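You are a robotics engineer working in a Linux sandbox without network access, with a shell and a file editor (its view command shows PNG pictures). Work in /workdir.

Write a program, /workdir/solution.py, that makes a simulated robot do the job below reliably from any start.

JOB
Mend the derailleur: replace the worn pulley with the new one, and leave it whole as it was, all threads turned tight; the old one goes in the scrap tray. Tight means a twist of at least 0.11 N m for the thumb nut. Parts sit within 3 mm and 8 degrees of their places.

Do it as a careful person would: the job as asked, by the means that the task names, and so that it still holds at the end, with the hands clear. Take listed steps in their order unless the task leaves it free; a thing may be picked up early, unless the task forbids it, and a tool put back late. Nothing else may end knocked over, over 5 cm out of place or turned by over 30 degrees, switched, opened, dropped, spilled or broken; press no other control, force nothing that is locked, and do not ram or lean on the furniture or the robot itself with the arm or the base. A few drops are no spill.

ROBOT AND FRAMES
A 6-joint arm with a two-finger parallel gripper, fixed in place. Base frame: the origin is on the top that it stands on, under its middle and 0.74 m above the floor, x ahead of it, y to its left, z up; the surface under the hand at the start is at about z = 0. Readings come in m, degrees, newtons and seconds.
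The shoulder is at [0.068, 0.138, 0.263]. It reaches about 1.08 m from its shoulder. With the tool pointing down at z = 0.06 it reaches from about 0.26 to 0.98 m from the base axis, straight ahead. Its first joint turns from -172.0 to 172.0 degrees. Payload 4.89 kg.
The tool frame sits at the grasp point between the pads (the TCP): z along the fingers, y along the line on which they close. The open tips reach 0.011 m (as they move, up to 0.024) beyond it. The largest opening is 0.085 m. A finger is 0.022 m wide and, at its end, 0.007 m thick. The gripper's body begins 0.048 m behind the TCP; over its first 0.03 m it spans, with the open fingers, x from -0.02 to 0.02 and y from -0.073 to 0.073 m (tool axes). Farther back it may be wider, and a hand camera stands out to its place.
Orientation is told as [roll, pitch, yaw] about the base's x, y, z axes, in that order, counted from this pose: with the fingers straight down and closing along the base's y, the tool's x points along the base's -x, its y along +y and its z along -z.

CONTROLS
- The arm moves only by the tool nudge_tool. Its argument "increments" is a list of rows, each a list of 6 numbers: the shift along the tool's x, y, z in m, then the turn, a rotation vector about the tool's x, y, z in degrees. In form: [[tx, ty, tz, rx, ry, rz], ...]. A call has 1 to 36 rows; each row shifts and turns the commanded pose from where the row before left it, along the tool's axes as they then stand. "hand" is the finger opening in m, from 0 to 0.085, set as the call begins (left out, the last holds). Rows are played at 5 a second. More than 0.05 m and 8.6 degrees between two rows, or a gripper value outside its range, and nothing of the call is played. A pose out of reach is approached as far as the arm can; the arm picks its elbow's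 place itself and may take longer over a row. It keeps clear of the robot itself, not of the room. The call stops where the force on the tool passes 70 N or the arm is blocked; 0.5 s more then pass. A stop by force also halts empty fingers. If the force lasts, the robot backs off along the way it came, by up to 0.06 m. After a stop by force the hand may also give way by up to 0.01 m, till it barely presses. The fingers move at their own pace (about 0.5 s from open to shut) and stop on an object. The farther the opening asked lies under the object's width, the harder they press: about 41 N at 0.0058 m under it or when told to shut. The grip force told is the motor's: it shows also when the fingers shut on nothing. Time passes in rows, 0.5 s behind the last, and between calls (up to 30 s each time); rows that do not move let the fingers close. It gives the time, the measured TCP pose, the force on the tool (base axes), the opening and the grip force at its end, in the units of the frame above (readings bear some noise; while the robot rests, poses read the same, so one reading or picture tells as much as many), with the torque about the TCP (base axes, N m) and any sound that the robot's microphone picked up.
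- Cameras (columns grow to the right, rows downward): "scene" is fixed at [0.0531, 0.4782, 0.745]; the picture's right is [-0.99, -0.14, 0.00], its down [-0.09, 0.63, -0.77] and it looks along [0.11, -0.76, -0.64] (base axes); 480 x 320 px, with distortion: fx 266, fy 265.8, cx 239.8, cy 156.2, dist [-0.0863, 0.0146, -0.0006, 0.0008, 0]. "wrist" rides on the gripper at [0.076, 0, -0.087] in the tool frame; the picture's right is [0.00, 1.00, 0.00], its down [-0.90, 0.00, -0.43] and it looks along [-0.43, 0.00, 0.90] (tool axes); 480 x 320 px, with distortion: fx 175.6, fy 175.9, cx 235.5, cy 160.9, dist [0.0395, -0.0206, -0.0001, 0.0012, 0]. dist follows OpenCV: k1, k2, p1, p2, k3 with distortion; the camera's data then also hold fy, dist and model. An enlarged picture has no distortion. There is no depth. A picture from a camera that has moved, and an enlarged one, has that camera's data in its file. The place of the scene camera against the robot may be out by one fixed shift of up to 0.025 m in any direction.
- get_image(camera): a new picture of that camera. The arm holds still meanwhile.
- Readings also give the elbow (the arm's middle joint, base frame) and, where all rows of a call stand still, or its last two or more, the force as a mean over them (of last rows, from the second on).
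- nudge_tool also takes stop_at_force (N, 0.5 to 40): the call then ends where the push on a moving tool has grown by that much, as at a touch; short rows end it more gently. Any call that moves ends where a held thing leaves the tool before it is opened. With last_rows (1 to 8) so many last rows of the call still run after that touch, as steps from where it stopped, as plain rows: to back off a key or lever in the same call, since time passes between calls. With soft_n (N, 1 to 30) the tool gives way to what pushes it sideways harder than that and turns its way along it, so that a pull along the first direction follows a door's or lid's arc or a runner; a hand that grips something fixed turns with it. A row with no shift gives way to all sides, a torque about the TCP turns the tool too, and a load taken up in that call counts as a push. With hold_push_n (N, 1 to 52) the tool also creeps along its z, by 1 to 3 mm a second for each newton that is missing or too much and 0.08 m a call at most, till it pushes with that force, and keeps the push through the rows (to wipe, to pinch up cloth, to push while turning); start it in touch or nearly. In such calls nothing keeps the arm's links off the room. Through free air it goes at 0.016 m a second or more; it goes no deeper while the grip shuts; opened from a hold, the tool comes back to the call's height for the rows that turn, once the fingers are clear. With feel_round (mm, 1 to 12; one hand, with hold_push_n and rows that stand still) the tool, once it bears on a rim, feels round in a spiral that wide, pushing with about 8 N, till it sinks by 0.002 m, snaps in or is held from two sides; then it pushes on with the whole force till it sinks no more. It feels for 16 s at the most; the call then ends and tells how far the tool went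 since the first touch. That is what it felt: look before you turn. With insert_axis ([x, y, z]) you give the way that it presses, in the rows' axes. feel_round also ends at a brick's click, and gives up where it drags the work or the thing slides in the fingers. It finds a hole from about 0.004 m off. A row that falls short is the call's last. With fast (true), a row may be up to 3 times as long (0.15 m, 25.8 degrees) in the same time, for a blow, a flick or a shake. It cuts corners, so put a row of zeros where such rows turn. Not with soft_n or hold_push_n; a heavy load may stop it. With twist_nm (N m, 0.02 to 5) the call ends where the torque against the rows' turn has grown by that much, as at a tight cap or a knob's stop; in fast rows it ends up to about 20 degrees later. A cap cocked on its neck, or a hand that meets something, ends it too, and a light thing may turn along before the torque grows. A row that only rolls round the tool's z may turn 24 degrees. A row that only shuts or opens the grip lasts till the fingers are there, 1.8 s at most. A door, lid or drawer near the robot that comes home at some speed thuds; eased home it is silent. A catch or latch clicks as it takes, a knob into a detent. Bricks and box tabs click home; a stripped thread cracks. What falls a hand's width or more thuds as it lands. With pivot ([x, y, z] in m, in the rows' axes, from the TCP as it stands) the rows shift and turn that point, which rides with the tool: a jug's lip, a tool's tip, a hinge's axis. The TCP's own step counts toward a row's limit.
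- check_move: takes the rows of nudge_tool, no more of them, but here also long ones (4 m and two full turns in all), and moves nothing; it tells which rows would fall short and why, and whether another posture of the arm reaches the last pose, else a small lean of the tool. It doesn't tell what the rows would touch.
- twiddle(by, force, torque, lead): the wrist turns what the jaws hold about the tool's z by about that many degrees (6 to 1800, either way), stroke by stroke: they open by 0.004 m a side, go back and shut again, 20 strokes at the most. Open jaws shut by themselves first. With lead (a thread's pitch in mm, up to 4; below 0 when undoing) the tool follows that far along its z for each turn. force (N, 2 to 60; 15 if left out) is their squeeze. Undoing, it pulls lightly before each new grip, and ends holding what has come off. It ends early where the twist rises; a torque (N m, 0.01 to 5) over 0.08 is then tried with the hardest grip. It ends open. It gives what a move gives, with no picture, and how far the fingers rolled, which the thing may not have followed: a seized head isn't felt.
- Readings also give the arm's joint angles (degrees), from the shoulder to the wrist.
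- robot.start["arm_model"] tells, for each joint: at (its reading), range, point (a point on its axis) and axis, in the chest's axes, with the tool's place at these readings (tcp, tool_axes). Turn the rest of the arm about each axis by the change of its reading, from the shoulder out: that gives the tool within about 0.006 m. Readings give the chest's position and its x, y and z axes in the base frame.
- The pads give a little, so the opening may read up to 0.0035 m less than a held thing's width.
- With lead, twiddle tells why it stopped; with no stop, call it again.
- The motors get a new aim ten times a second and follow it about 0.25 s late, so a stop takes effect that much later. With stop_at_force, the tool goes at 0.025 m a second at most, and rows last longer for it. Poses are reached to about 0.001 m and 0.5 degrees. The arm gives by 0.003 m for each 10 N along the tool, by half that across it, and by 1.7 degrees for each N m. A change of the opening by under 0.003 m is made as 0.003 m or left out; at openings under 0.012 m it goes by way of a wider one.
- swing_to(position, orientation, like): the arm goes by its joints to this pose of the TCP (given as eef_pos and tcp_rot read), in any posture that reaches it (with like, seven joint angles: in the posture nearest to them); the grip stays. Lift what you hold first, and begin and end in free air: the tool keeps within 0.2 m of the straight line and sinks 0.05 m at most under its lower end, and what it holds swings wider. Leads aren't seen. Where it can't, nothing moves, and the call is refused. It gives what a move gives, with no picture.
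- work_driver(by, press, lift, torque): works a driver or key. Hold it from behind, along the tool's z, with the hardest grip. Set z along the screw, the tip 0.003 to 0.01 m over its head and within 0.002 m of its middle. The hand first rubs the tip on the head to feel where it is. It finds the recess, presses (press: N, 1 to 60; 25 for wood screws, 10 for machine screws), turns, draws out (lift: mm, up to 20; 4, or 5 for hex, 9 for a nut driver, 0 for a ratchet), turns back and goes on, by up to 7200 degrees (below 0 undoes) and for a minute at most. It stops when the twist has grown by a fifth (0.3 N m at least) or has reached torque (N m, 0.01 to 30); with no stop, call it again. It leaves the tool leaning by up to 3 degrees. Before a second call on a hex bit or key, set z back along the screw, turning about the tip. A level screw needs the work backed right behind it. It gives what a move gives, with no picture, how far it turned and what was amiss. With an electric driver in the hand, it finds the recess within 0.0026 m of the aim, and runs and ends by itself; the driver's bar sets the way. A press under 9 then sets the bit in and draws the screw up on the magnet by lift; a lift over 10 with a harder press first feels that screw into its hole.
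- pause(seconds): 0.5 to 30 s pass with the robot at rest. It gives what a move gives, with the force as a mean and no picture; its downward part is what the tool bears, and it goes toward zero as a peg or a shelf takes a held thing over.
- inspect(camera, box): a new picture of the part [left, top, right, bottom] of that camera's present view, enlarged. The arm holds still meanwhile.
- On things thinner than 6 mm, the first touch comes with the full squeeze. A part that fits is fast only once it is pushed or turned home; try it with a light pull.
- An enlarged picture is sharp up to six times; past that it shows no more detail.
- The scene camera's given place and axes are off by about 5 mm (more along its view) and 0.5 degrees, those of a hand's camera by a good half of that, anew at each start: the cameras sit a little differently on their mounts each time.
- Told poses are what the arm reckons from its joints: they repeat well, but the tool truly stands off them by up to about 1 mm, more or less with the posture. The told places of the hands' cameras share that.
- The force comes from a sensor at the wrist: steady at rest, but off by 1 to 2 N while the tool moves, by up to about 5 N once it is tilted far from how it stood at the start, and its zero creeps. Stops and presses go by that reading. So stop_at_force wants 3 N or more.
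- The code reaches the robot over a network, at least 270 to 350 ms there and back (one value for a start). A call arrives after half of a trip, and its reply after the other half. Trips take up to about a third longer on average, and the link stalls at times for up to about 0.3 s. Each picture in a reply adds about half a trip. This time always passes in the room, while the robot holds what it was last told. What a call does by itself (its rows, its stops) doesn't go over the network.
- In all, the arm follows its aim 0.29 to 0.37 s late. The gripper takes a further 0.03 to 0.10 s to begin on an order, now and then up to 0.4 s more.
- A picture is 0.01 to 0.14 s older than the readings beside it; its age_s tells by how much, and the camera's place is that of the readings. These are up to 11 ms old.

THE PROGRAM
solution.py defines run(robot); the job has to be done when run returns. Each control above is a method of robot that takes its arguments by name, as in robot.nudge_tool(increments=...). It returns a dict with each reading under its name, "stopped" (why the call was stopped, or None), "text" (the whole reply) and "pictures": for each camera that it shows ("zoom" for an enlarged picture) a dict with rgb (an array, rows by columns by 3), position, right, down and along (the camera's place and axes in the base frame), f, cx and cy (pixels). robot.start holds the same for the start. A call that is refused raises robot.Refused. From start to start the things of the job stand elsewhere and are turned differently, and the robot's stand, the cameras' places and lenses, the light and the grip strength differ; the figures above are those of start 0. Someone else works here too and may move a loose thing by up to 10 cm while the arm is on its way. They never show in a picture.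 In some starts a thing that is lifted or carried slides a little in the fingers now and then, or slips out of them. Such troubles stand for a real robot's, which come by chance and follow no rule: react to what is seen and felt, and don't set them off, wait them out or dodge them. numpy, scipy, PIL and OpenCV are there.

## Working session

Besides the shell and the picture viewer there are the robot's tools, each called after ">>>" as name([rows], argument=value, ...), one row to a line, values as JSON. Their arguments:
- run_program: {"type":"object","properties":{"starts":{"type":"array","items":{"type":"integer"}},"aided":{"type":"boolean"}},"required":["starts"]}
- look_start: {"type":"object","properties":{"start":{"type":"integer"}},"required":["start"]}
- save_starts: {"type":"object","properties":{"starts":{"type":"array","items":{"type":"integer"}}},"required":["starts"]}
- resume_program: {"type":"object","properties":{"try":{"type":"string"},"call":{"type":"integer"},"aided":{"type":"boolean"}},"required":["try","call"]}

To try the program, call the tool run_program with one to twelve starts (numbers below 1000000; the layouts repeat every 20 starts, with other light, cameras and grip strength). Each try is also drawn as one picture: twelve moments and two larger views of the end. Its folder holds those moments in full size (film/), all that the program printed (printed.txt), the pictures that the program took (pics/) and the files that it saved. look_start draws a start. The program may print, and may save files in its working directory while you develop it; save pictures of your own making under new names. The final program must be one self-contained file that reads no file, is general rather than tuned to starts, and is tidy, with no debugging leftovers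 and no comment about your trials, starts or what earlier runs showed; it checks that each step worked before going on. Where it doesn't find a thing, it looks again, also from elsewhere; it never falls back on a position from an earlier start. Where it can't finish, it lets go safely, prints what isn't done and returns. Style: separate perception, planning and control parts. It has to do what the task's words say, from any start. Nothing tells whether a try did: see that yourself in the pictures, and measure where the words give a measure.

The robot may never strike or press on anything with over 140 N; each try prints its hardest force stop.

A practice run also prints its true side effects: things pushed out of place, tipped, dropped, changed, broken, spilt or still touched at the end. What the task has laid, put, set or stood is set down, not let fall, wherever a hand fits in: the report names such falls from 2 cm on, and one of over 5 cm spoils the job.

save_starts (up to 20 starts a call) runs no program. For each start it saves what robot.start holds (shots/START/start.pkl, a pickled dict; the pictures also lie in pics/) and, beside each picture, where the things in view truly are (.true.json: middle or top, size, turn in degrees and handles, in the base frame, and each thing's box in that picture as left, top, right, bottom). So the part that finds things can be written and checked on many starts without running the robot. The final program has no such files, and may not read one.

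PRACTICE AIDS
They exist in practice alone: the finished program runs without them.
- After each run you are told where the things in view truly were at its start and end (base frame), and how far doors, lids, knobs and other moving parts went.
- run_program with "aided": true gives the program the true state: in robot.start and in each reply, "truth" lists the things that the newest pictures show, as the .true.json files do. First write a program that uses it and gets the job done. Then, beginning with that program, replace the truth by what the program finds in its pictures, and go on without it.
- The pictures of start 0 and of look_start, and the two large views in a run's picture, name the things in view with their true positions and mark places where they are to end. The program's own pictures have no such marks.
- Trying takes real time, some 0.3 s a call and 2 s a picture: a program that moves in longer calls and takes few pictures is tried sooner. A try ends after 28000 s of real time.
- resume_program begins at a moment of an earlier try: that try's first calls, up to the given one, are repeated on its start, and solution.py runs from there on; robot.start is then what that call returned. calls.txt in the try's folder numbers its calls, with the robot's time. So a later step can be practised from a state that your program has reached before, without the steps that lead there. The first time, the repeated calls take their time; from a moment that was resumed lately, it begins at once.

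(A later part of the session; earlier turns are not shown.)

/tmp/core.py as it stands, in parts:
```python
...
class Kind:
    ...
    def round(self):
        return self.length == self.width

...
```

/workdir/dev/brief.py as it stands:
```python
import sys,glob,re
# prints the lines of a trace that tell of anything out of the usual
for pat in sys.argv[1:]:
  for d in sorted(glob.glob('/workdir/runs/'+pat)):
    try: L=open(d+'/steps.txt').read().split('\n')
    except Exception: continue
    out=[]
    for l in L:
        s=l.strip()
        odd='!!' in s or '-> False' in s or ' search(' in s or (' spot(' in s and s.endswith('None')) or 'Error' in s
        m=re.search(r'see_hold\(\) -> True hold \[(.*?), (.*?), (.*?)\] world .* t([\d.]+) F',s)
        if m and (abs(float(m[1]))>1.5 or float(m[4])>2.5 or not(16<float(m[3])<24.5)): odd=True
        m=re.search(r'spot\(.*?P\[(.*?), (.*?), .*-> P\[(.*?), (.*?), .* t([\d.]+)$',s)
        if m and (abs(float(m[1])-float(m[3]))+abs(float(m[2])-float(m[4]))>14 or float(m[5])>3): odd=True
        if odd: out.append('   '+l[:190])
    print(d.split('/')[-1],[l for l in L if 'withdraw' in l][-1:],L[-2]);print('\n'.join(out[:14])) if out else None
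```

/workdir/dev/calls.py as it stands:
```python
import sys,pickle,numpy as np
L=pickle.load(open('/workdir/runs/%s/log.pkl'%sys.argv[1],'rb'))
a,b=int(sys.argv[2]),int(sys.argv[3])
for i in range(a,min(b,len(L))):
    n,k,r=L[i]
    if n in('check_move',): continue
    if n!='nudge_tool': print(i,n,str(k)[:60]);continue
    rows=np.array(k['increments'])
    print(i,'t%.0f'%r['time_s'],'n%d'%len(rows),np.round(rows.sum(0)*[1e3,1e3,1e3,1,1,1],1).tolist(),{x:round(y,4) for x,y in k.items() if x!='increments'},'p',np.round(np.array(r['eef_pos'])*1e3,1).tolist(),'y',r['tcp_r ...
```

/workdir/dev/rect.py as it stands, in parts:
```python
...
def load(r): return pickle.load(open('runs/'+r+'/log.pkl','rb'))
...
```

>>> run_program(starts=[244,235])

```text
start 244: the program ran to its end; ended at 1359 s after 690 calls; force stops 0; side effects: none; picture: runs/018_start244/film.png
truly, at the start (base frame, m): upper pulley middle [0.286, -0.14, 0.038], turned 180.0 degrees; new pulley middle [0.468, -0.131, 0.005], turned 44.0 degrees; cage plate middle [0.32, -0.14, 0.049], turned 180.0 degrees; thumb nut middle [0.354, -0.14, 0.052], turned 180.0 degrees; thumb nut middle [0.286, -0.14, 0.052], turned 180.0 degrees; worn pulley middle [0.354, -0.14, 0.038], turned 180.0 degrees; scrap tray top [0.579, -0.133, 0.004], turned 98.0 degrees; scrap tray middle [0.579, -0.133, 0.014], turned 98.0 degrees; leaflet middle [0.329, -0.385, 0.133], turned -170.0 degrees
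truly, at the end (base frame, m): upper pulley middle [0.286, -0.14, 0.038], turned -180.0 degrees; new pulley middle [0.354, -0.14, 0.038], turned 41.0 degrees; cage plate middle [0.32, -0.14, 0.049], turned 180.0 degrees; thumb nut middle [0.354, -0.14, 0.052], turned -116.0 degrees; thumb nut middle [0.286, -0.14, 0.052], turned -127.0 degrees; worn pulley middle [0.58, -0.135, 0.009], turned 164.0 degrees; scrap tray top [0.579, -0.133, 0.004], turned 98.0 degrees; scrap tray middle [0.579, -0.133, 0.014], turned 98.0 degrees; leaflet middle [0.329, -0.385, 0.133], turned -170.0 degrees
the cage plate: it slipped out of the fingers
The derailleur is mended.

start 235: the program ran to its end; ended at 1034 s after 588 calls; force stops 0; side effects: none; picture: runs/018_start235/film.png
truly, at the start (base frame, m): upper pulley middle [0.421, -0.407, 0.038], turned 135.0 degrees; new pulley middle [0.582, -0.54, 0.005], turned -88.0 degrees; cage plate middle [0.445, -0.431, 0.049], turned 135.0 degrees; thumb nut middle [0.47, -0.455, 0.052], turned 135.0 degrees; thumb nut middle [0.421, -0.407, 0.052], turned 135.0 degrees; worn pulley middle [0.47, -0.455, 0.038], turned 135.0 degrees; scrap tray top [0.672, -0.629, 0.004], turned 135.0 degrees; leaflet middle [0.188, -0.478, 0.133], turned 139.0 degrees
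truly, at the end (base frame, m): cage plate middle [0.446, -0.431, 0.049], turned 135.0 degrees; worn pulley middle [0.671, -0.63, 0.009], turned -159.0 degrees; scrap tray top [0.672, -0.629, 0.004], turned 135.0 degrees; scrap tray middle [0.672, -0.629, 0.014], turned 135.0 degrees
the cage plate: it slipped out of the fingers
The derailleur is mended.
```

```bash
cd /workdir; python dev/brief.py '018*'; grep "widest\|tighten\|insert" runs/018_start244/steps.txt | cut -c1-170;  grep -A22 "move(cage" runs/018_start235/steps.txt | cut -c1-170 | tail -32; grep -A12 "scrap(" runs/018_start2*/steps.txt | cut -c1-170 | grep -v see_hold | head -20
```

```text
018_start235 ['#587 t1029 withdraw() -> None'] cpu 17 s
    #304 t532 take(cage plate) !! LetGo('it slipped out of the fingers')
     #316 t546 lift() !! LetGo('it slipped out of the fingers')
    #318 t552 search(cage plate) -> None
018_start244 ['#689 t1354 withdraw() -> None'] cpu 17 s
    #318 t649 take(cage plate) !! LetGo('it slipped out of the fingers')
     #330 t662 lift() !! LetGo('it slipped out of the fingers')
    #332 t668 search(cage plate) -> None
      #482 t1004 tighten(B(-28..16 p3), -0.0026) -> False T[0.13, 0.07, 0.01, -0.01]
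      #497 t1026 tighten(B(-28..16 p3), -0.002549) -> False T[0.1, 0.06, 0.02, 0.01]
      #655 t1310 tighten(B(-28..28 p0), 0.005641) -> False T[0.11, 0.08, 0.0, -0.01]
  #33 t35 widest_berth([354.3, -141.0, 0.0], 0.2295, 0) -> B(-28..28 p0)
  #130 t237 widest_berth([286.3, -141.3, 0.0], 0.2295, 0) -> B(0..0 p0)
  #131 t237 widest_berth([286.3, -141.3, 0.0], 0.2295, 3) -> B(-28..16 p3)
  #311 t635 insert(new pulley, [354.6, -141.2, 38.0], 0.2295, 0) -> True
  #355 t693 insert(cage plate, [320.4, -141.1, 49.0], -0.2779, 0) -> True
  #377 t723 insert(second thumb nut, [286.3, -141.1, 52.0], 16.23, 3) -> True
   #482 t1004 tighten(B(-28..16 p3), -0.0026) -> False T[0.13, 0.07, 0.01, -0.01]
   #497 t1026 tighten(B(-28..16 p3), -0.002549) -> False T[0.1, 0.06, 0.02, 0.01]
   #516 t1055 tighten(B(-28..16 p3), -0.0025) -> True T[0.16, 0.15, 0.12, 0.07]
  #571 t1124 insert(first thumb nut, [354.6, -141.2, 52.0], 28.23, 0) -> True
   #655 t1310 tighten(B(-28..28 p0), 0.005641) -> False T[0.11, 0.08, 0.0, -0.01]
   #678 t1341 tighten(B(-28..28 p0), 0.00575) -> True T[0.24, 0.18, 0.16, 0.15]
  #260 t469 spot(worn pulley, P[469.7, -455.4, 38.0] y-44.6 t0.0) -> P[469.0, -455.5, 38.4] y-28.2 t0.4
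  #262 t469 grip(worn pulley, S[469.0, -455.5, 55.8] y-20.0 p0, 0.0615) -> True
   #267 t477 see_hold() -> True hold [0.2, -0.4, 17.0] world P[468.7, -455.5, 38.5] y4.7 t0.2 F[-0.01, 0.18, -0.12] w0.0488 g26.9
  #268 t477 lift() -> True
 #269 t481 scrap(worn pulley) -> None
  #269 t481 hover([671.1, -631.1, -0.1], 45.42) -> True
  #273 t485 set_down(worn pulley) -> True
   #273 t485 see_hold() -> True hold [-1.2, 0.2, 18.6] world P[671.5, -629.4, 39.3] y70.0 t0.7 F[-0.6, 0.3, -1.1] w0.0488 g26.1
--
#304 t532 move(cage plate, g) -> None
 #304 t532 take(cage plate) !! LetGo('it slipped out of the fingers')
  #307 t537 spot(cage plate, P[535.2, -316.1, 6.0] y-44.3 t0.0) -> P[535.2, -316.3, 6.0] y-44.3 t0.0
  #309 t537 grip(cage plate, S[535.2, -316.3, 28.4] y-44.3 p0, 0.019) -> True
   #315 t546 see_hold() -> True hold [-0.5, -0.4, 21.9] world P[534.8, -316.7, 6.1] y-44.1 t0.3 F[0.1, 0.46, -0.07] w0.0059 g32.7
  #316 t546 lift() !! LetGo('it slipped out of the fingers')
 #318 t552 search(cage plate) -> None
  #321 t554 sight_part(cage plate, , [534.8, -316.8, 0.0]) -> [P[526.0, -316.8, 12.0] y136.0 t0.0, P[483.6, -435.1, 12.0] y136.0 t0.0, P[356.6, -382.1, 12.0] y40.0 t0.0]
  #323 t557 spot(cage plate, P[526.0, -316.8, 12.0] y136.0 t0.0) -> P[527.7, -318.3, 6.0] y-45.9 t0.0
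 #324 t557 take(cage plate) -> None
  #327 t560 spot(cage plate, P[527.7, -318.3, 6.0] y-45.9 t0.0) -> P[528.0, -318.2, 6.0] y-45.9 t0.0
  #329 t560 grip(cage plate, S[528.0, -318.2, 28.4] y-45.9 p0, 0.019) -> True
   #332 t566 see_hold() -> True hold [-0.1, -0.5, 22.6] world P[527.4, -318.5, 6.3] y-45.4 t0.3 F[-0.42, 0.54, -0.76] w0.0059 g32.5
  #333 t566 lift() -> True
 #334 t570 mount(cage plate) -> None
  #337 t573 see_hold() -> True hold [0.5, -0.5, 22.4] world P[444.7, -431.0, 69.1] y-45.6 t0.3 F[-0.4, 0.1, -0.2] w0.0059 g32.5
  #338 t573 insert(cage plate, [445.6, -431.5, 49.0], -45.45, 0) -> True
   #341 t580 see_hold() -> True hold [0.0, -0.4, 22.4] world P[445.6, -431.2, 49.0] y-45.0 t0.2 F[-1.5, 0.2, 0.3] w0.0059 g32.5
  #344 t583 spot(cage plate, P[445.6, -431.2, 49.0] y-45.0 t0.2) -> P[445.4, -431.1, 49.0] y-44.7 t0.4
#345 t583 move(second thumb nut, g) -> None
 #345 t583 take(second thumb nut) -> None
  #348 t587 spot(second thumb nut, P[475.3, -341.5, 6.0] y32.4 t0.0) -> P[475.3, -341.6, 6.0] y32.2 t0.0
  #350 t587 grip(second thumb nut, S[475.3, -341.6, 27.3] y-47.8 p0, 0.0346) -> True
runs/018_start235/steps.txt: #269 t481 scrap(worn pulley) -> None
runs/018_start235/steps.txt-  #269 t481 hover([671.1, -631.1, -0.1], 45.42) -> True
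runs/018_start235/steps.txt-  #273 t485 set_down(worn pulley) -> True
runs/018_start235/steps.txt-   #278 t494 spot(worn pulley, P[671.5, -629.6, 7.9] y70.0 t0.7) -> P[670.8, -630.4, 9.0] y70.1 t0.0
runs/018_start235/steps.txt-  #279 t494 find_tray() -> None tray P[671.8, -631.9, -0.7] y135.3 t0.1
runs/018_start235/steps.txt-   #282 t497 sight_tray(, [671.1, -631.1, -0.1]) -> P[671.8, -631.9, -0.7] y135.3 t0.1
runs/018_start235/steps.txt-#282 t497 move(new pulley, g) -> None
runs/018_start235/steps.txt- #282 t497 take(new pulley) -> None
runs/018_start235/steps.txt-  #285 t502 spot(new pulley, P[580.1, -536.5, 12.0] y0.0 t0.0) -> P[581.6, -540.4, 5.0] y10.9 t0.0
runs/018_start235/steps.txt-  #287 t502 grip(new pulley, S[581.6, -540.4, 22.4] y35.5 p0, 0.0615) -> True
runs/018_start235/steps.txt-  #291 t508 lift() -> True
--
runs/018_start235/steps.txt:#583 t1023 check_scrap() -> None
runs/018_start235/steps.txt- #583 t1023 find_tray() -> None tray P[670.8, -631.2, -0.2] y135.3 t0.1
runs/018_start235/steps.txt-  #586 t1029 sight_tray(, [671.8, -631.9, -0.7]) -> P[670.8, -631.2, -0.2] y135.3 t0.1
runs/018_start235/steps.txt- #586 t1029 spot(worn pulley, P[670.8, -630.4, 9.0] y70.1 t0.0) -> P[670.4, -630.5, 9.0] y69.9 t0.0
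runs/018_start235/steps.txt-#587 t1029 withdraw() -> None
runs/018_start235/steps.txt-cpu 17 s
--
runs/018_start244/steps.txt: #284 t601 scrap(worn pulley) -> None
```

```bash
cd /workdir && python - <<'E'
import pickle,numpy as np
for r in ('018_start244','018_start235'):
    L=pickle.load(open('/workdir/runs/%s/log.pkl'%r,'rb'))
    for h,name in((0.018,'light'),(0.0136,'firm')):
        E=[(i,e[2]) for i,e in enumerate(L) if e[0]=='nudge_tool' and e[1].get('hand')==h and abs(np.sum(np.array(e[1]['increments'])[:,5]))>30]
        T=np.array([e['wrist_torque'][2] for i,e in E]);F=np.array([e['wrist_force'] for i,e in E])
        print(r,name,len(E),'T',np.round(T*100).astype(int).tolist(),'Fside %.1f max %.1f'%(np.hypot(F[:,0],F[:,1]).mean(),np.hypot(F[:,0],F[:,1]).max()))
E
```

```text
018_start244 light 92 T [4, 2, 3, 1, 2, 1, 2, 2, 2, 2, 3, 3, -1, 2, 2, 2, 0, 2, 1, 1, 1, 2, 2, 1, 2, 2, 2, 2, 2, 1, 2, 1, 1, 1, 3, 1, 1, 2, 1, 1, 2, 2, 3, 2, 3, 2, 2, 3, 5, 9, 10, 10, 4, 3, 3, 3, 2, 3, 3, 3, 2, 3, 2, 3, 3, 3, 1, 2, 2, 2, 3, 3, 3, 2, 3, 3, 1, 3, 3, 3, 1, 4, 2, 3, 2, 4, 3, 1, 2, 1, 10, 8] Fside 2.7 max 4.4
018_start244 firm 89 T [-2, -1, -2, -2, -2, -2, -2, -2, -3, -2, -2, -1, -2, -3, -3, -2, -1, -2, -2, -2, -3, -2, -3, -3, -2, -2, -2, -3, -2, -2, -3, -2, -3, -3, -1, -2, -2, -1, -1, -4, -3, -4, -4, -3, -3, -3, -4, -3, 0, -3, -3, -3, -3, -3, -3, -3, -4, -4, -3, -3, -3, -4, -3, -2, -3, -2, -3, -3, -3, -2, -3, -4, -5, -3, -3, 1, -3, -3, -3, -3, -2, -2, -3, -4, 0, 0, -1, -3, -1] Fside 3.4 max 5.0
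018_start235 light 78 T [3, 2, 3, 2, 2, 3, 2, 2, 3, 2, 1, 2, 2, 2, 1, 3, 1, 2, 2, 3, 2, 2, 2, 1, 2, 2, 2, 3, 1, 2, 2, 2, 2, 1, 2, 1, 2, 1, 13, 1, 2, 1, 3, 2, 2, 3, 2, 2, 1, 2, 3, 1, 1, 1, 1, 1, 1, 2, 2, 1, 1, 2, 1, 2, 1, 1, 1, 1, 3, 1, 1, 1, 2, 2, 2, 1, 1, 12] Fside 0.9 max 4.0
018_start235 firm 78 T [-2, -1, -2, -2, -2, -2, -2, -2, -2, -2, -2, -3, -2, -1, -2, -2, -2, -1, -2, -2, -2, -1, -2, -2, -2, -2, -2, -3, -2, -2, -2, 0, 0, -1, 0, 1, 3, 0, 0, -2, -2, -2, -2, -1, -3, -2, -2, -2, -3, -2, -2, -3, -2, -3, -1, -2, -2, -2, -2, -3, -4, -3, -2, -3, -4, -3, -2, -4, -4, -2, -3, -2, -2, -1, -1, -2, -1, -1] Fside 0.7 max 3.7
```

```bash
cd /workdir && python dev/calls.py 018_start244 325 333 | cut -c1-230; python dev/calls.py 018_start235 312 318 | cut -c1-230;  python dev/calls.py 018_start244 476 545 | cut -c1-200 | sed 's/0.0, 0.0, 0.0, 0.0, 0.0, //' | awk '{print}' | cut -d' ' -f1,2,3,4- | sed 's/ w 0.02.*//' | head -70
```

```text
325 t658 n1 [-0.1, -0.4, 0.0, 0.0, 0.0, 0.0] {} p [451.0, -57.9, 39.6] y 0.3 F [0.2, -0.7, 0.4] T [0.11, 0.02, 0.01] w 0.0191 g 0.0  
326 t659 n1 [-0.2, 0.4, 0.0, 0.0, 0.0, 0.0] {} p [451.0, -57.8, 39.6] y 0.3 F [0.2, -0.5, 0.5] T [0.07, 0.03, 0.0] w 0.0191 g 0.0  
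327 t661 n6 [0.0, 0.0, 10.9, 0.0, 0.0, 0.0] {'stop_at_force': 6} p [451.2, -57.9, 28.3] y 0.3 F [-0.1, -0.7, 0.4] T [0.09, -0.01, 0.0] w 0.0191 g 0.1  
328 t662 n2 [0.0, 0.0, 0.0, 0.0, 0.0, 0.0] {'hand': 0.0} p [451.1, -57.9, 28.3] y 0.3 F [-0.2, -0.5, 0.3] T [0.06, -0.03, 0.01] w 0.0059 g 38.5  
329 inspect {'camera': 'wrist', 'box': [128, 122, 345, 266]}
330 t667 n12 [0.0, 0.0, -35.7, 0.0, 0.0, 0.0] {'stop_at_force': 9} p [450.8, -57.8, 64.5] y 0.3 F [-0.3, -0.9, -0.1] T [0.12, -0.04, -0.01] w 0.0 g 28.5 stopped in row 12: the held thing left t 
331 t668 n2 [0.0, 0.0, -15.3, -0.1, 0.0, 0.0] {} p [450.5, -57.6, 79.6] y 0.3 F [0.2, -0.6, -0.1] T [0.06, 0.03, 0.0] w 0.0 g 29.1  
312 t543 n1 [0.7, -0.3, 0.0, 0.0, 0.0, 0.0] {} p [534.6, -315.9, 39.1] y -44.4 F [-0.4, 0.8, -0.4] T [-0.12, -0.05, -0.01] w 0.0191 g 0.0  
313 t545 n6 [0.0, 0.0, 11.0, 0.0, 0.0, 0.0] {'stop_at_force': 6} p [534.8, -316.1, 28.2] y -44.4 F [0.1, 0.7, -0.2] T [-0.1, 0.01, 0.01] w 0.0191 g 0.1  
314 t546 n2 [0.0, 0.0, 0.0, 0.0, 0.0, 0.0] {'hand': 0.0} p [534.8, -316.1, 28.1] y -44.4 F [0.1, 0.3, -0.2] T [-0.04, 0.0, 0.02] w 0.0059 g 32.7  
315 inspect {'camera': 'wrist', 'box': [131, 119, 341, 259]}
316 t551 n12 [0.0, 0.0, -35.9, 0.0, 0.0, 0.0] {'stop_at_force': 9} p [534.8, -316.3, 64.1] y -44.4 F [-0.5, 0.0, -0.9] T [-0.01, -0.07, -0.01] w 0.0 g 25.0 stopped in row 12: the held thing left t 
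317 t552 n2 [0.1, 0.0, -15.5, 0.1, 0.0, 0.0] {} p [534.8, -316.2, 79.5] y -44.4 F [0.6, 0.2, -1.6] T [-0.05, 0.08, -0.02] w 0.0 g 25.4  
476 t989 n7 [0.1, -0.9, 0.0, -2.3, 0.0, 43.9] {'hand': 0.018} p [287.2, -141.3, 73.3] y -27.6 F [-2.9, 1.9, 1.7] T [0.09, 0.07, 0.03]
477 t992 n8 [0.0, 0.9, 0.1, 2.3, 0.0, -43.9] {'hand': 0.029} p [287.4, -141.3, 73.5] y 16.3 F [0.1, -0.9, 0.4] T [0.12, 0.0, 0.01]
478 t995 n7 [0.1, -0.9, 0.0, -2.3, 0.0, 43.9] {'hand': 0.018} p [287.6, -141.6, 73.1] y -27.5 F [-0.3, -0.3, 0.6] T [0.07, -0.08, 0.05]
479 t998 n8 [0.0, 0.9, 0.1, 2.3, 0.0, -43.9] {'hand': 0.029} p [288.0, -141.4, 74.3] y 16.5 F [0.2, -0.6, 0.6] T [0.06, 0.01, 0.0]
480 t1001 n7 [0.1, -0.9, 0.0, -2.3, 0.0, 43.9] {'hand': 0.018} p [287.5, -141.4, 74.2] y -27.4 F [-1.2, 2.8, 1.3] T [0.07, 0.09, 0.09]
481 t1004 n8 [0.0, 0.9, 0.1, 2.3, 0.0, -43.9] {'hand': 0.029} p [287.2, -141.1, 73.1] y 16.2 F [0.1, -1.0, 0.3] T [0.13, 0.01, 0.0]
482 t1006 n2 [0.0, -0.1, 0.0, -0.2, 0.0, 5.0] {'hand': 0.0136} p [287.7, -140.3, 72.8] y 11.4 F [-1.7, 2.8, 0.2] T [0.11, 0.04, 0.16]
483 t1007 n1 [0.0] {} p [287.7, -140.4, 72.8] y 11.3 F [-1.8, 3.0, 0.0] T [0.13, 0.04, 0.13]
484 t1008 n1 [0.0] {} p [287.7, -140.4, 72.9] y 11.2 F [-1.0, 1.8, 0.2] T [0.1, 0.02, 0.09]
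485 t1010 n1 [0.0] {} p [287.7, -140.4, 72.9] y 11.2 F [-1.9, 3.4, 0.2] T [0.12, 0.08, 0.07]
486 t1011 n2 [0.0, -0.1, 0.0, -0.3, 0.0, 5.0] {'hand': 0.0136} p [288.2, -140.4, 72.9] y 6.8 F [-1.6, 3.0, 0.6] T [0.08, 0.02, 0.16]
487 t1012 n1 [0.0] {} p [288.2, -140.5, 72.9] y 6.7 F [-2.0, 3.1, 0.5] T [0.2, 0.03, 0.13]
488 t1013 n1 [0.0] {} p [288.2, -140.5, 72.9] y 6.6 F [-1.3, 2.7, 0.5] T [0.21, 0.05, 0.06]
489 t1015 n1 [0.0] {} p [288.2, -140.5, 72.9] y 6.6 F [-1.9, 3.1, 1.3] T [0.26, 0.03, 0.04]
490 t1016 n2 [0.0, -0.1, 0.0, -0.3, 0.0, 5.0] {'hand': 0.0136} p [287.4, -140.6, 72.9] y 1.5 F [-0.2, 3.5, 0.8] T [0.12, -0.04, 0.13]
491 t1017 n1 [0.0] {} p [287.4, -140.6, 72.9] y 1.4 F [0.1, 3.1, 0.7] T [0.16, -0.03, 0.07]
492 t1018 n1 [0.0] {} p [287.4, -140.7, 72.9] y 1.3 F [0.0, 2.7, 0.8] T [0.26, -0.01, 0.01]
493 t1020 n1 [0.0] {} p [287.4, -140.7, 73.0] y 1.2 F [-0.4, 3.8, 2.9] T [0.24, -0.01, -0.01]
494 t1021 n3 [0.1, 0.3, 0.0, 0.8, 0.0, -15.0] {'hand': 0.029} p [287.2, -141.2, 73.4] y 16.2 F [0.0, -0.9, 0.5] T [0.11, 0.01, 0.0]
495 t1024 n7 [0.0, -0.8, 0.0, -2.3, 0.0, 43.9] {'hand': 0.018} p [287.4, -141.7, 73.2] y -27.4 F [0.8, 2.6, 1.0] T [0.11, 0.03, 0.1]
496 t1026 n8 [0.0, 0.8, 0.1, 2.3, 0.0, -43.9] {'hand': 0.029} p [287.7, -141.4, 73.2] y 16.2 F [0.0, -0.6, 0.6] T [0.07, 0.0, 0.0]
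497 t1028 n2 [0.0, -0.1, 0.0, -0.2, 0.0, 5.0] {'hand': 0.0136} p [287.8, -140.4, 72.7] y 11.8 F [-1.8, 3.2, 0.7] T [0.07, 0.01, 0.14]
498 t1029 n1 [0.0] {} p [287.8, -140.4, 72.7] y 11.7 F [-1.5, 2.3, 0.9] T [0.17, 0.04, 0.08]
499 t1030 n1 [0.0] {} p [287.8, -140.4, 72.7] y 11.6 F [-1.9, 2.8, 0.5] T [0.17, 0.01, 0.05]
500 t1032 n1 [0.0] {} p [287.8, -140.4, 72.7] y 11.6 F [-1.4, 2.6, 0.7] T [0.13, 0.03, 0.03]
501 t1033 n2 [0.0, -0.1, 0.0, -0.3, 0.0, 5.0] {'hand': 0.0136} p [286.9, -140.5, 73.0] y 6.6 F [-2.8, 2.5, 1.1] T [0.11, 0.08, 0.13]
502 t1034 n1 [0.0] {} p [286.9, -140.5, 73.0] y 6.6 F [-3.4, 3.5, 1.9] T [0.14, 0.11, 0.08]
503 t1035 n1 [0.0] {} p [286.9, -140.5, 73.0] y 6.5 F [-2.5, 1.8, 0.4] T [0.26, 0.13, 0.05]
504 t1036 n1 [0.0] {} p [286.9, -140.5, 73.0] y 6.4 F [-2.6, 2.1, 0.5] T [0.24, 0.1, 0.02]
505 t1038 n2 [0.0, -0.1, 0.0, -0.3, 0.0, 5.0] {'hand': 0.0136} p [287.7, -140.8, 73.2] y 1.4 F [-1.5, 3.3, 0.4] T [0.15, 0.01, 0.13]
506 t1039 n1 [0.0] {} p [287.7, -140.8, 73.2] y 1.3 F [-2.0, 3.8, 1.1] T [0.15, 0.0, 0.12]
507 t1040 n1 [0.0] {} p [287.7, -140.9, 73.2] y 1.3 F [-1.3, 3.0, 0.5] T [0.15, 0.0, 0.12]
508 t1042 n1 [0.0] {} p [287.7, -140.9, 73.2] y 1.3 F [-1.5, 2.8, 1.0] T [0.21, -0.02, 0.11]
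509 t1043 n2 [0.0, -0.1, 0.0, -0.2, 0.0, 5.0] {'hand': 0.0136} p [288.2, -140.9, 73.2] y -3.7 F [1.5, 3.5, 0.4] T [0.11, -0.09, 0.1]
510 t1044 n1 [0.0] {} p [288.2, -140.9, 73.2] y -3.8 F [1.8, 3.4, 0.2] T [0.07, -0.08, 0.06]
511 t1045 n1 [0.0] {} p [288.2, -140.9, 73.2] y -3.9 F [2.2, 2.9, 0.5] T [0.12, -0.08, 0.02]
512 t1046 n1 [0.0] {} p [288.2, -140.9, 73.2] y -3.9 F [1.9, 2.7, 0.2] T [0.16, -0.09, 0.01]
513 t1050 n5 [0.1, 0.4, 0.0, 1.0, 0.0, -20.0] {'hand': 0.029} p [287.5, -141.2, 73.6] y 16.1 F [-0.1, -0.5, -0.1] T [0.05, -0.02, 0.0]
514 t1053 n7 [0.0, -0.8, 0.0, -2.3, 0.0, 43.9] {'hand': 0.018} p [287.5, -141.4, 73.1] y -27.6 F [-0.3, 0.9, 0.6] T [0.13, -0.03, 0.1]
515 t1055 n8 [0.1, 0.8, 0.1, 2.3, 0.0, -43.9] {'hand': 0.029} p [287.6, -141.1, 73.1] y 16.3 F [0.0, -0.9, 0.0] T [0.12, 0.01, 0.0]
516 t1057 n2 [0.0, -0.1, 0.0, -0.2, 0.0, 5.0] {'hand': 0.0136} p [287.5, -140.2, 73.2] y 11.6 F [-0.2, 3.5, 1.6] T [0.24, -0.05, 0.11]
517 t1058 n1 [0.0] {} p [287.5, -140.2, 73.2] y 11.5 F [-0.6, 4.0, 1.8] T [0.23, -0.07, 0.1]
518 t1059 n1 [0.0] {} p [287.4, -140.2, 73.2] y 11.5 F [0.2, 3.5, 0.9] T [0.16, -0.07, 0.1]
519 t1060 n1 [0.0] {} p [287.4, -140.2, 73.2] y 11.5 F [0.2, 3.1, 0.5] T [0.18, -0.09, 0.09]
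520 t1062 n2 [0.0, -0.1, 0.0, -0.3, 0.0, 5.0] {'hand': 0.0136} p [287.0, -140.4, 73.2] y 6.6 F [-2.7, 2.3, 0.4] T [0.16, -0.01, 0.14]
521 t1063 n1 [0.0] {} p [287.0, -140.4, 73.2] y 6.5 F [-3.0, 2.6, 0.3] T [0.18, 0.02, 0.09]
522 t1064 n1 [0.0] {} p [287.0, -140.4, 73.2] y 6.5 F [-2.0, 0.9, 0.4] T [0.13, 0.0, 0.09]
523 t1065 n1 [0.0] {} p [287.0, -140.4, 73.2] y 6.5 F [-2.4, 1.3, 0.3] T [0.15, 0.0, 0.08]
524 t1067 n2 [0.0, -0.1, 0.0, -0.3, 0.0, 5.0] {'hand': 0.0136} p [287.5, -140.5, 73.3] y 1.7 F [-1.2, 2.2, 0.4] T [0.1, -0.02, 0.19]
525 t1068 n1 [0.0] {} p [287.5, -140.5, 73.3] y 1.6 F [-1.3, 1.7, 0.2] T [0.14, -0.03, 0.12]
526 t1069 n1 [0.0] {} p [287.5, -140.6, 73.3] y 1.5 F [-1.8, 2.5, 0.1] T [0.21, -0.02, 0.08]
527 t1070 n1 [0.0] {} p [287.5, -140.6, 73.3] y 1.5 F [-1.4, 1.4, 0.3] T [0.23, -0.04, 0.08]
528 t1072 n2 [0.0, -0.1, 0.0, -0.2, 0.0, 5.0] {'hand': 0.0136} p [287.3, -140.6, 73.3] y -3.5 F [-3.0, 3.6, 0.8] T [0.09, 0.03, 0.1]
529 t1073 n1 [0.0] {} p [287.3, -140.6, 73.3] y -3.6 F [-3.2, 3.8, 1.8] T [0.13, 0.05, 0.08]
530 t1074 n1 [0.0] {} p [287.3, -140.6, 73.3] y -3.6 F [-3.0, 3.7, 2.5] T [0.15, 0.04, 0.06]
531 t1075 n1 [0.0] {} p [287.3, -140.6, 73.3] y -3.6 F [-2.3, 2.5, 0.3] T [0.17, 0.04, 0.04]
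532 t1077 n2 [0.0, -0.1, 0.0, -0.3, 0.0, 5.0] {'hand': 0.0136} p [288.0, -140.9, 72.9] y -8.4 F [1.2, 3.6, 1.2] T [0.16, -0.06, 0.13]
533 t1078 n1 [0.0] {} p [287.9, -141.0, 72.9] y -8.5 F [1.2, 2.9, 0.9] T [0.24, -0.07, 0.11]
534 t1079 n1 [0.0] {} p [287.9, -140.9, 72.9] y -8.5 F [0.6, 4.1, 3.0] T [0.23, -0.09, 0.09]
535 t1080 n1 [0.0] {} p [287.9, -140.9, 72.9] y -8.5 F [1.1, 3.9, 2.1] T [0.2, -0.06, 0.09]
536 t1082 n2 [0.0, -0.1, 0.0, -0.2, 0.0, 5.0] {'hand': 0.0136} p [287.5, -140.9, 73.0] y -13.5 F [-0.1, 2.4, 0.6] T [0.14, -0.03, 0.13]
537 t1083 n1 [0.0] {} p [287.5, -140.9, 73.0] y -13.5 F [-0.9, 0.6, 2.4] T [0.11, 0.01, 0.12]
538 t1084 n1 [0.0] {} p [287.5, -140.9, 73.0] y -13.5 F [0.3, -0.5, 0.6] T [0.03, 0.01, 0.12]
539 t1085 n1 [0.0] {} p [287.5, -140.9, 73.0] y -13.6 F [0.0, -0.8, 0.6] T [0.05, -0.04, 0.1]
540 t1086 n2 [0.0, -0.1, 0.0, -0.3, 0.0, 5.0] {'hand': 0.0136} p [287.5, -141.0, 72.9] y -18.3 F [-0.3, -0.7, 1.0] T [0.08, -0.01, 0.21]
541 t1088 n1 [0.0] {} p [287.5, -141.0, 72.9] y -18.4 F [-0.5, -0.8, 1.9] T [0.11, -0.07, 0.19]
542 t1089 n1 [0.0] {} p [287.5, -141.0, 72.9] y -18.5 F [-0.5, -0.5, 1.7] T [0.11, -0.02, 0.12]
543 t1090 n1 [0.0] {} p [287.5, -141.0, 72.9] y -18.6 F [0.0, -1.4, 0.7] T [0.08, -0.08, 0.1]
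544 t1092 n2 [0.0, -0.1, 0.0, -0.3, 0.0, 5.0] {'hand': 0.0136} p [287.5, -141.2, 72.9] y -23.5 F [-0.4, -1.0, 1.1] T [0.09, 0.01, 0.21]
```

```bash
cd /workdir && ls && wc -l src/*.py && cat src/a_head.py src/b_things.py
```

```text
dev
pics
runs
shots
solution.py
src
start0
   75 src/a_head.py
  177 src/b_things.py
   90 src/c_view.py
   89 src/d_fit.py
  232 src/e_search.py
  295 src/f_plan.py
  198 src/g_control.py
  566 src/h_job.py
 1722 total
"""Replace the worn pulley of a derailleur cage.

The two thumb nuts and the cage plate come off and are parked on the bench, the worn pulley is
laid in the scrap tray, the new one goes on its stud, and plate and nuts go back, turned tight.

The file has four parts: what the things measure, perception, planning and control.
Lengths are in metres, angles in degrees, and places in the robot's base frame.
"""
from dataclasses import dataclass

import cv2
import numpy as np
from scipy import ndimage
from scipy.optimize import least_squares
from scipy.spatial.transform import Rotation

UP = np.array([0.0, 0.0, 1.0])


def heading(yaw):
    return np.array([np.cos(np.radians(yaw)), np.sin(np.radians(yaw)), 0.0])


def bearing(vector):
    return float(np.degrees(np.arctan2(vector[1], vector[0])))


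def turned(axis, angle):
    return Rotation.from_euler(axis, angle, degrees=True).as_matrix()


def wrap(angle, period=360.0):
    return (angle + period / 2) % period - period / 2


def at_height(point, z):
    return np.array([point[0], point[1], z], float)


def apart(a, b):
    """Level distance between two places."""
    return float(np.hypot(a[0] - b[0], a[1] - b[1]))


@dataclass
class Pose:
    """A frame: its origin, and its axes as the columns of a matrix."""
    place: np.ndarray
    axes: np.ndarray

    @staticmethod
    def level(place, yaw=0.0):
        return Pose(np.array(place, float), turned('z', yaw))

    @property
    def yaw(self):
        return bearing(self.axes[:, 0])

    @property
    def tilt(self):
        return float(np.degrees(np.arccos(np.clip(self.axes[2, 2], -1, 1))))

    def outward(self, points):
        return np.asarray(points) @ self.axes.T + self.place

    def inward(self, points):
        return (np.asarray(points) - self.place) @ self.axes

    def relative_to(self, frame):
        return Pose(frame.inward(self.place), frame.axes.T @ self.axes)

    def carried_by(self, frame):
        return Pose(frame.outward(self.place), frame.axes @ self.axes)


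# ======================================================================================
# What the things measure
# ======================================================================================

# The hand, in the tool frame.
TOOL_DOWN = np.diag([-1.0, 1.0, -1.0])
WIDEST = 0.085
CAMERA_BOX = ((0.05, -0.025, -0.11), (0.102, 0.025, -0.068))


def finger_reach(opening):
    """How far the fingertips reach beyond the TCP; they swing forward as they close."""
    return np.sqrt(0.0575 ** 2 - (opening / 2 - 0.0055) ** 2) - 0.033


def hand_boxes(opening):
    """Boxes in the tool frame that enclose palm, links and fingers."""
    tip, pad = finger_reach(opening), opening / 2
    side = [(0.0115, pad - 0.0002, pad + 0.0075, tip - 0.04, tip),
            (0.008, pad + 0.004, pad + 0.016, tip - 0.04, tip - 0.011)]
    for share in np.linspace(0, 1, 5):
        z = np.interp(share, (0, 1), (tip - 0.045, -0.075))
        side.append((0.016 + 0.004 * share, np.interp(share, (0, 1), (pad + 0.001, 0.007)),
                     np.interp(share, (0, 1), (pad + 0.02, 0.06)), z - 0.008, z + 0.006))
    boxes = [((-0.035, -0.04, -0.14), (0.035, 0.04, -0.07))]
    for x, inner, outer, back, front in side:
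        boxes += [((-x, inner, back), (x, outer, front)), ((-x, -outer, back), (x, -inner, front))]
    return np.array(boxes)


# The derailleur on its stand, in a frame under the middle of the cage with x along the cage.
STUDS = np.array([(0.034, 0.0, 0.0), (-0.034, 0.0, 0.0)])
STUD_TOP = 0.056
PULLEY_SEAT, PLATE_SEAT, NUT_SEAT = 0.038, 0.049, 0.052     # heights of the parts' middles
THREAD_START = 0.057                                        # the same of a nut that is just free
THREAD_PITCH = 0.0008
STAND_MIDDLE, STAND_SIZE, STAND_TOP = np.array([-0.016, -0.021, 0.0]), (0.186, 0.104), 0.005
DERAILLEUR_BARS = (                                         # two ends, radius and height
    ((-0.034, 0.0), (0.034, 0.0), 0.016, 0.033),
    ((0.003, -0.057), (-0.075, -0.045), 0.015, 0.053),
    ((-0.075, -0.045), (-0.034, 0.0), 0.012, 0.036),
    ((0.034, 0.0), (0.034, 0.0), 0.004, STUD_TOP),
    ((-0.034, 0.0), (-0.034, 0.0), 0.004, STUD_TOP))
TRAY_SIZE, TRAY_FLOOR, TRAY_RIM = (0.117, 0.087), 0.004, 0.028

# Colour weights under which an edge shows as a fall from the thing to what lies beside it.
BRASS = np.array([0.4, 0.6, -1.0])
RED = np.array([1.0, -0.6, -0.4])
RUST = np.array([1.6, -0.8, -0.8])
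STEEL = np.array([-0.3, 0.3, 1.0])
PAPER = np.array([0.8, 0.5, -0.3])


@dataclass
class Outline:
    """Points along a thing's upright walls, in its own frame."""
    points: np.ndarray      # x, y
    normals: np.ndarray     # x, y, out of the material
    levels: np.ndarray      # z of the wall's upper and lower edge
    weights: np.ndarray     # colour weights
    one_way: np.ndarray     # whether the colour always falls outward
    solid: np.ndarray       # whether the wall counts to the thing, or only its nearer edge shows

    @staticmethod
    def along(loop, levels, weights, one_way=True, solid=False, hole=False):
        """From a closed counter-clockwise loop."""
        run = np.roll(loop, -1, 0) - np.roll(loop, 1, 0)
        normals = np.stack([run[:, 1], -run[:, 0]], 1) / np.linalg.norm(run, axis=1, keepdims=True)
        count = len(loop)
        return Outline(loop, -normals if hole else normals, np.tile(levels, (count, 1)),
                       np.tile(weights, (count, 1)), np.full(count, one_way), np.full(count, solid))

    def __add__(self, other):
        return Outline(*(np.concatenate(pair) for pair in zip(vars(self).values(), vars(other).values())))

    def only(self, keep):
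        return Outline(*(values[keep] for values in vars(self).values()))


def round_loop(radius, count, centre=(0.0, 0.0)):
    """A loop whose radius is a number or a function of the angle."""
    angles = (np.arange(count) + 0.5) * 360 / count
    radii = radius(angles) if callable(radius) else radius
    return np.stack([radii * np.cos(np.radians(angles)), radii * np.sin(np.radians(angles))], 1) + centre


def oblong_loop(length, width, corner, count):
    """A rectangle with rounded corners, evenly sampled."""
    arc = round_loop(corner, 80)
    loop = arc + np.sign(arc) * (length / 2 - corner, width / 2 - corner)
    loop = np.vstack([loop, loop[:1]])
    way = np.concatenate([[0], np.cumsum(np.linalg.norm(np.diff(loop, axis=0), axis=1))])
    stops = np.arange(count) * way[-1] / count
    return np.stack([np.interp(stops, way, loop[:, k]) for k in (0, 1)], 1)


def raised(loop, z):
    return np.column_stack([loop, np.full(len(loop), z)])


def nut_outline():
    """A fluted knob over a short collar."""
    flutes = round_loop(lambda angle: 0.01078 + 0.00027 * np.cos(np.radians(18 * angle)), 144)
    return (Outline.along(flutes, (0.006, -0.004), BRASS, solid=True)
            + Outline.along(round_loop(0.00272, 24), (0.006, -0.006), BRASS, hole=True))


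def pulley_outline(colour, bush_radius, bush_top, bush_colour):
    def tooth(angle):
        return np.interp(np.abs(wrap(angle, 360 / 11)), (0, 2, 4, 6, 8, 10, 16.4),
                         (0.0252, 0.02493, 0.02408, 0.02273, 0.02083, 0.01998, 0.019))
    teeth = Outline.along(round_loop(tooth, 264), (0.001, -0.001), colour, solid=True)
    return (teeth.only(np.linalg.norm(teeth.points, axis=1) > 0.0203)
            + Outline.along(round_loop(bush_radius, 40), (bush_top, -bush_top), bush_colour))


def plate_outline():
    """A flat bar with two holes; its middle lies in the rib on top of it."""
    faces = (-0.003, -0.006)
    outline = Outline.along(oblong_loop(0.0917, 0.0239, 0.01195, 140), faces, STEEL, one_way=False)
    for stud in STUDS:
        outline += Outline.along(round_loop(0.00275, 20, stud[:2]), faces, STEEL, one_way=False, hole=True)
    return outline


def tray_outline():
    """The rim, and the label on the floor."""
    return (Outline.along(oblong_loop(*TRAY_SIZE, 0.01, 110), (TRAY_RIM,) * 2, STEEL, one_way=False)
            + Outline.along(oblong_loop(0.0705, 0.019, 0.0005, 70), (TRAY_FLOOR,) * 2, PAPER))


@dataclass(eq=False)
class Kind:
    """A sort of part. Its frame lies in its middle, with z along its bore."""
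    outline: Outline
    period: float           # turn after which the outline repeats
    colour: str
    skin: np.ndarray        # level points that show that colour
    length: float
    width: float
    height: float
    grip_width: float
    grip_depth: float       # how far under the middle the fingertips go
    grip_yaws: np.ndarray   # tool yaws, against the part's, at which the pads bear evenly

    @property
    def round(self):
        return self.length == self.width

    def hull(self):
        loop = oblong_loop(self.length, self.width, self.width / 2, 36)
        return np.vstack([raised(loop * share, side * self.height / 2)
                          for side in (-1, 1) for share in (1.0, 0.6, 0.2)])


def pulley(colour, outline):
    return Kind(outline, 360 / 11, colour, round_loop(0.014, 16), 0.05, 0.05, 0.01,
                0.0485, 0.004, 90 + np.arange(22) * 180 / 11)


NUT = Kind(nut_outline(), 20.0, 'brass', round_loop(0.0065, 16), 0.022, 0.022, 0.012,
           0.0216, 0.003, np.arange(18) * 20.0)
NEW_PULLEY = pulley('red', pulley_outline(RED, 0.0085, 0.0034, -RED))
WORN_PULLEY = pulley('rust', pulley_outline(RUST, 0.008, 0.004, RUST))
PLATE = Kind(plate_outline(), 180.0, 'steel', oblong_loop(0.08, 0.016, 0.008, 24), 0.092, 0.024, 0.012,
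             0.006, 0.002, np.array([0.0, 180.0]))
TRAY = tray_outline()


@dataclass(eq=False)
class Part:
    name: str
    kind: Kind
    pose: Pose = None       # where it was last seen or left
    stud: int = None        # the stud that it belongs on; the plate goes on both
```

```bash
cd /workdir && cat src/g_control.py
```

```text
# ======================================================================================
# Control
# ======================================================================================

class Trouble(Exception):
    """Something stands in the way of the step at hand."""


class Jolt(Trouble):
    """The arm has stopped itself at a sudden force."""


class LetGo(Exception):
    """The part is out of the hand but not where it belongs, and has to be taken again."""


STILL = [0.0] * 6


def stepped(pose, row):
    return Pose(pose.outward(row[:3]), pose.axes @ Rotation.from_rotvec(row[3:], degrees=True).as_matrix())


class Arm:
    """Moves the tool by increments and keeps account of the pose that it has been told."""

    def __init__(self, robot):
        self.robot, self.reading = robot, robot.start
        self.aim = self.tool
        self.yaw = wrist_yaw(self.reading['tcp_rot'][2], self.aim.place)
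        self.carried_width = None
        self.jolts = 0

    @property
    def tool(self):
        turn = Rotation.from_euler('xyz', self.reading['tcp_rot'], degrees=True).as_matrix()
        return Pose(np.array(self.reading['eef_pos'], float), turn @ TOOL_DOWN)

    @property
    def stance(self):
        return Stance(self.aim.place, self.yaw, float(np.degrees(np.arcsin(self.aim.axes[2, 0]))))

    @property
    def opening(self):
        return float(np.clip(self.reading['width'], 0, WIDEST))

    @property
    def force(self):
        return np.array(self.reading.get('mean force', self.reading['wrist_force']), float)

    @property
    def torque(self):
        return float(self.reading['wrist_torque'][2])

    def rows(self, stances, step, turn):
        """Rows through the stances. They are rounded as the robot rounds them, so no error builds up."""
        rows, aim, last = [], self.aim, self.stance
        for stance in stances:
            way, swing = np.linalg.norm(stance.place - last.place), stance.yaw - last.yaw
            only_rolls = way < 0.0001 and abs(swing) > 1 and max(abs(stance.pitch), abs(last.pitch)) < 0.3
            limit = max(turn, 23.5) if only_rolls else turn
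            count = int(max(way / step, np.hypot(swing, stance.pitch - last.pitch) / limit) - 1e-6) + 1
            for k in range(1, count + 1):
                change = last.toward(stance, k / count).pose.relative_to(aim)
                turns = Rotation.from_matrix(change.axes).as_rotvec(degrees=True)
                row = [float(value) for value in (*np.round(change.place, 4), *np.round(turns, 1))]
                if only_rolls:
                    row[:5] = STILL[:5]
                if any(row):
                    rows.append(row)
                    aim = stepped(aim, row)
            last = stance
        return rows

    def can_follow(self, stances):
        rows = self.rows(stances, 0.2, 45)
        return len(rows) <= 36 and 'would fall short' not in self.robot.check_move(increments=rows or [STILL])

    def aim_at(self, pose):
        self.yaw += wrap(bearing(pose.axes[:, 1]) - 90 - self.yaw)
        self.aim = pose

    def play(self, rows, **options):
        """Plays rows and tells whether a touch ended them. A stop that was not asked for raises."""
        start = self.aim.place
        self.reading = self.robot.nudge_tool(increments=rows, **options)
        for row in rows:
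            self.aim_at(stepped(self.aim, row))
        stopped = self.reading['stopped'] or ''
        short = any(key.startswith('out of reach') for key in self.reading)
        touched = 'as much as was asked' in stopped
        if touched:
            line = self.aim.place - start
            self.aim = Pose(start + line * ((self.tool.place - start) @ line) / max(line @ line, 1e-12), self.aim.axes)
        elif stopped or short or 'feel_round' in options:
            self.aim_at(self.tool)
        if self.carried_width and ('left the tool' in stopped or self.opening < self.carried_width - 0.004):
            self.carried_width = None
            raise LetGo('it slipped out of the fingers')
        if short:
            raise Trouble('a pose is out of reach')
        if stopped and not (touched or 'left the tool' in stopped or 'feel_round' in options):
            raise Jolt('the arm was ' + stopped)
        return touched

    def follow(self, stances, step=0.04, **options):
        rows = self.rows(stances, step, 8) or [STILL]
        return any(self.play(rows[k:k + 36], **options) for k in range(0, len(rows), 36))

    def settle(self, place):
        """Takes up the level error that the joints' friction leaves."""
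        for _ in range(3):
            error = at_height(place - self.tool.place, 0)
            if np.linalg.norm(error) < 0.0004:
                break
            self.shift(0.8 * error)

    def shift(self, step):
        self.follow([Stance(self.aim.place + step, self.yaw, self.stance.pitch)])

    def feel_to(self, z, force, step=0.002):
        """Goes straight up or down to a height, and tells whether it met something on the way."""
        return self.follow([self.stance.at(z)], step, stop_at_force=force)

    def feel_round(self):
        """Rubs the held thing round on the rim that it bears on till it sinks over it."""
        self.play([STILL, STILL], hold_push_n=8, feel_round=2, insert_axis=np.round(-self.aim.axes[2], 3).tolist())

    def give_way(self, free_force):
        """Shifts the way that the tool is being pushed sideways."""
        self.shift(np.clip(at_height(self.force - free_force, 0) * 0.0002, -0.0015, 0.0015))

    def grip(self, opening):
        self.play([STILL, STILL], hand=float(np.clip(opening, 0, WIDEST)))

    def stroke(self, opening, axis, yaw, start=None, pull=0.0):
        """Sets the fingers, takes the start if one is given, turns about an upright axis to a yaw, and may
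        end with a pull upward. Tells whether it ran through: a rare jolt only costs the stroke."""
        start = start or self.stance
        if abs(start.pitch) < 0.3:
            way = [start, Stance(start.place, yaw)]
        else:
            way = [start.swung(axis, step) for step in np.linspace(start.yaw, yaw, 2 + int(abs(yaw - start.yaw) / 8))]
        rows = [STILL] + self.rows(way + [way[-1].at(start.place[2] + pull)], 0.005, 8)
        if pull:
            rows += [STILL, STILL]
        try:
            self.play(rows, hand=opening)
        except Jolt:
            self.jolts += 1
            if self.jolts > 4:
                raise
            return False
        return True

    def mean_torque(self, count):
        torques = [self.torque]
        for _ in range(count - 1):
            self.play([STILL])
            torques.append(self.torque)
        return float(np.mean(torques))


class Eye:
    """The wrist camera, with what has been learnt of its mount and its colour cast."""

    def __init__(self, robot, arm):
        self.robot, self.arm = robot, arm
        self.mount, self.white = np.zeros(6), np.ones(3)
        self.blank = View(robot.start['pictures']['wrist'])
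        self.on_tool = self.blank.camera.relative_to(arm.tool)

    def view(self, picture):
        return View(picture, self.arm.tool, self.arm.opening, self.mount, self.white)

    def wide(self):
        return self.view(self.robot.get_image(camera='wrist')['pictures']['wrist'])

    def balanced(self, centre):
        """A wide view, from which the colour cast is taken anew."""
        picture = self.robot.get_image(camera='wrist')['pictures']['wrist']
        self.white = bench_white(View(picture, self.arm.tool, self.arm.opening), Grid(centre, 0.3, 0.005))
        return self.view(picture)

    def enlarged(self, place, radius):
        """The enlarged picture that shows at least this radius round a place."""
        tool = self.arm.tool
        self.blank.camera = remounted(self.on_tool.carried_by(tool), tool, self.mount)
        size = np.array(self.blank.rgb.shape[1::-1])
        half = size * np.clip(radius / max(self.blank.pixel_size(place), 1e-6) / size[1], 1 / 12, 1 / 2)
        middle = np.clip(self.blank.project(place)[0], half, size - half)
        box = [int(round(edge)) for edge in (*(middle - half), *(middle + half))]
        return self.robot.inspect(camera='wrist', box=box)['pictures']['zoom']

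    def close(self, place, radius):
        return self.view(self.enlarged(place, radius))
```

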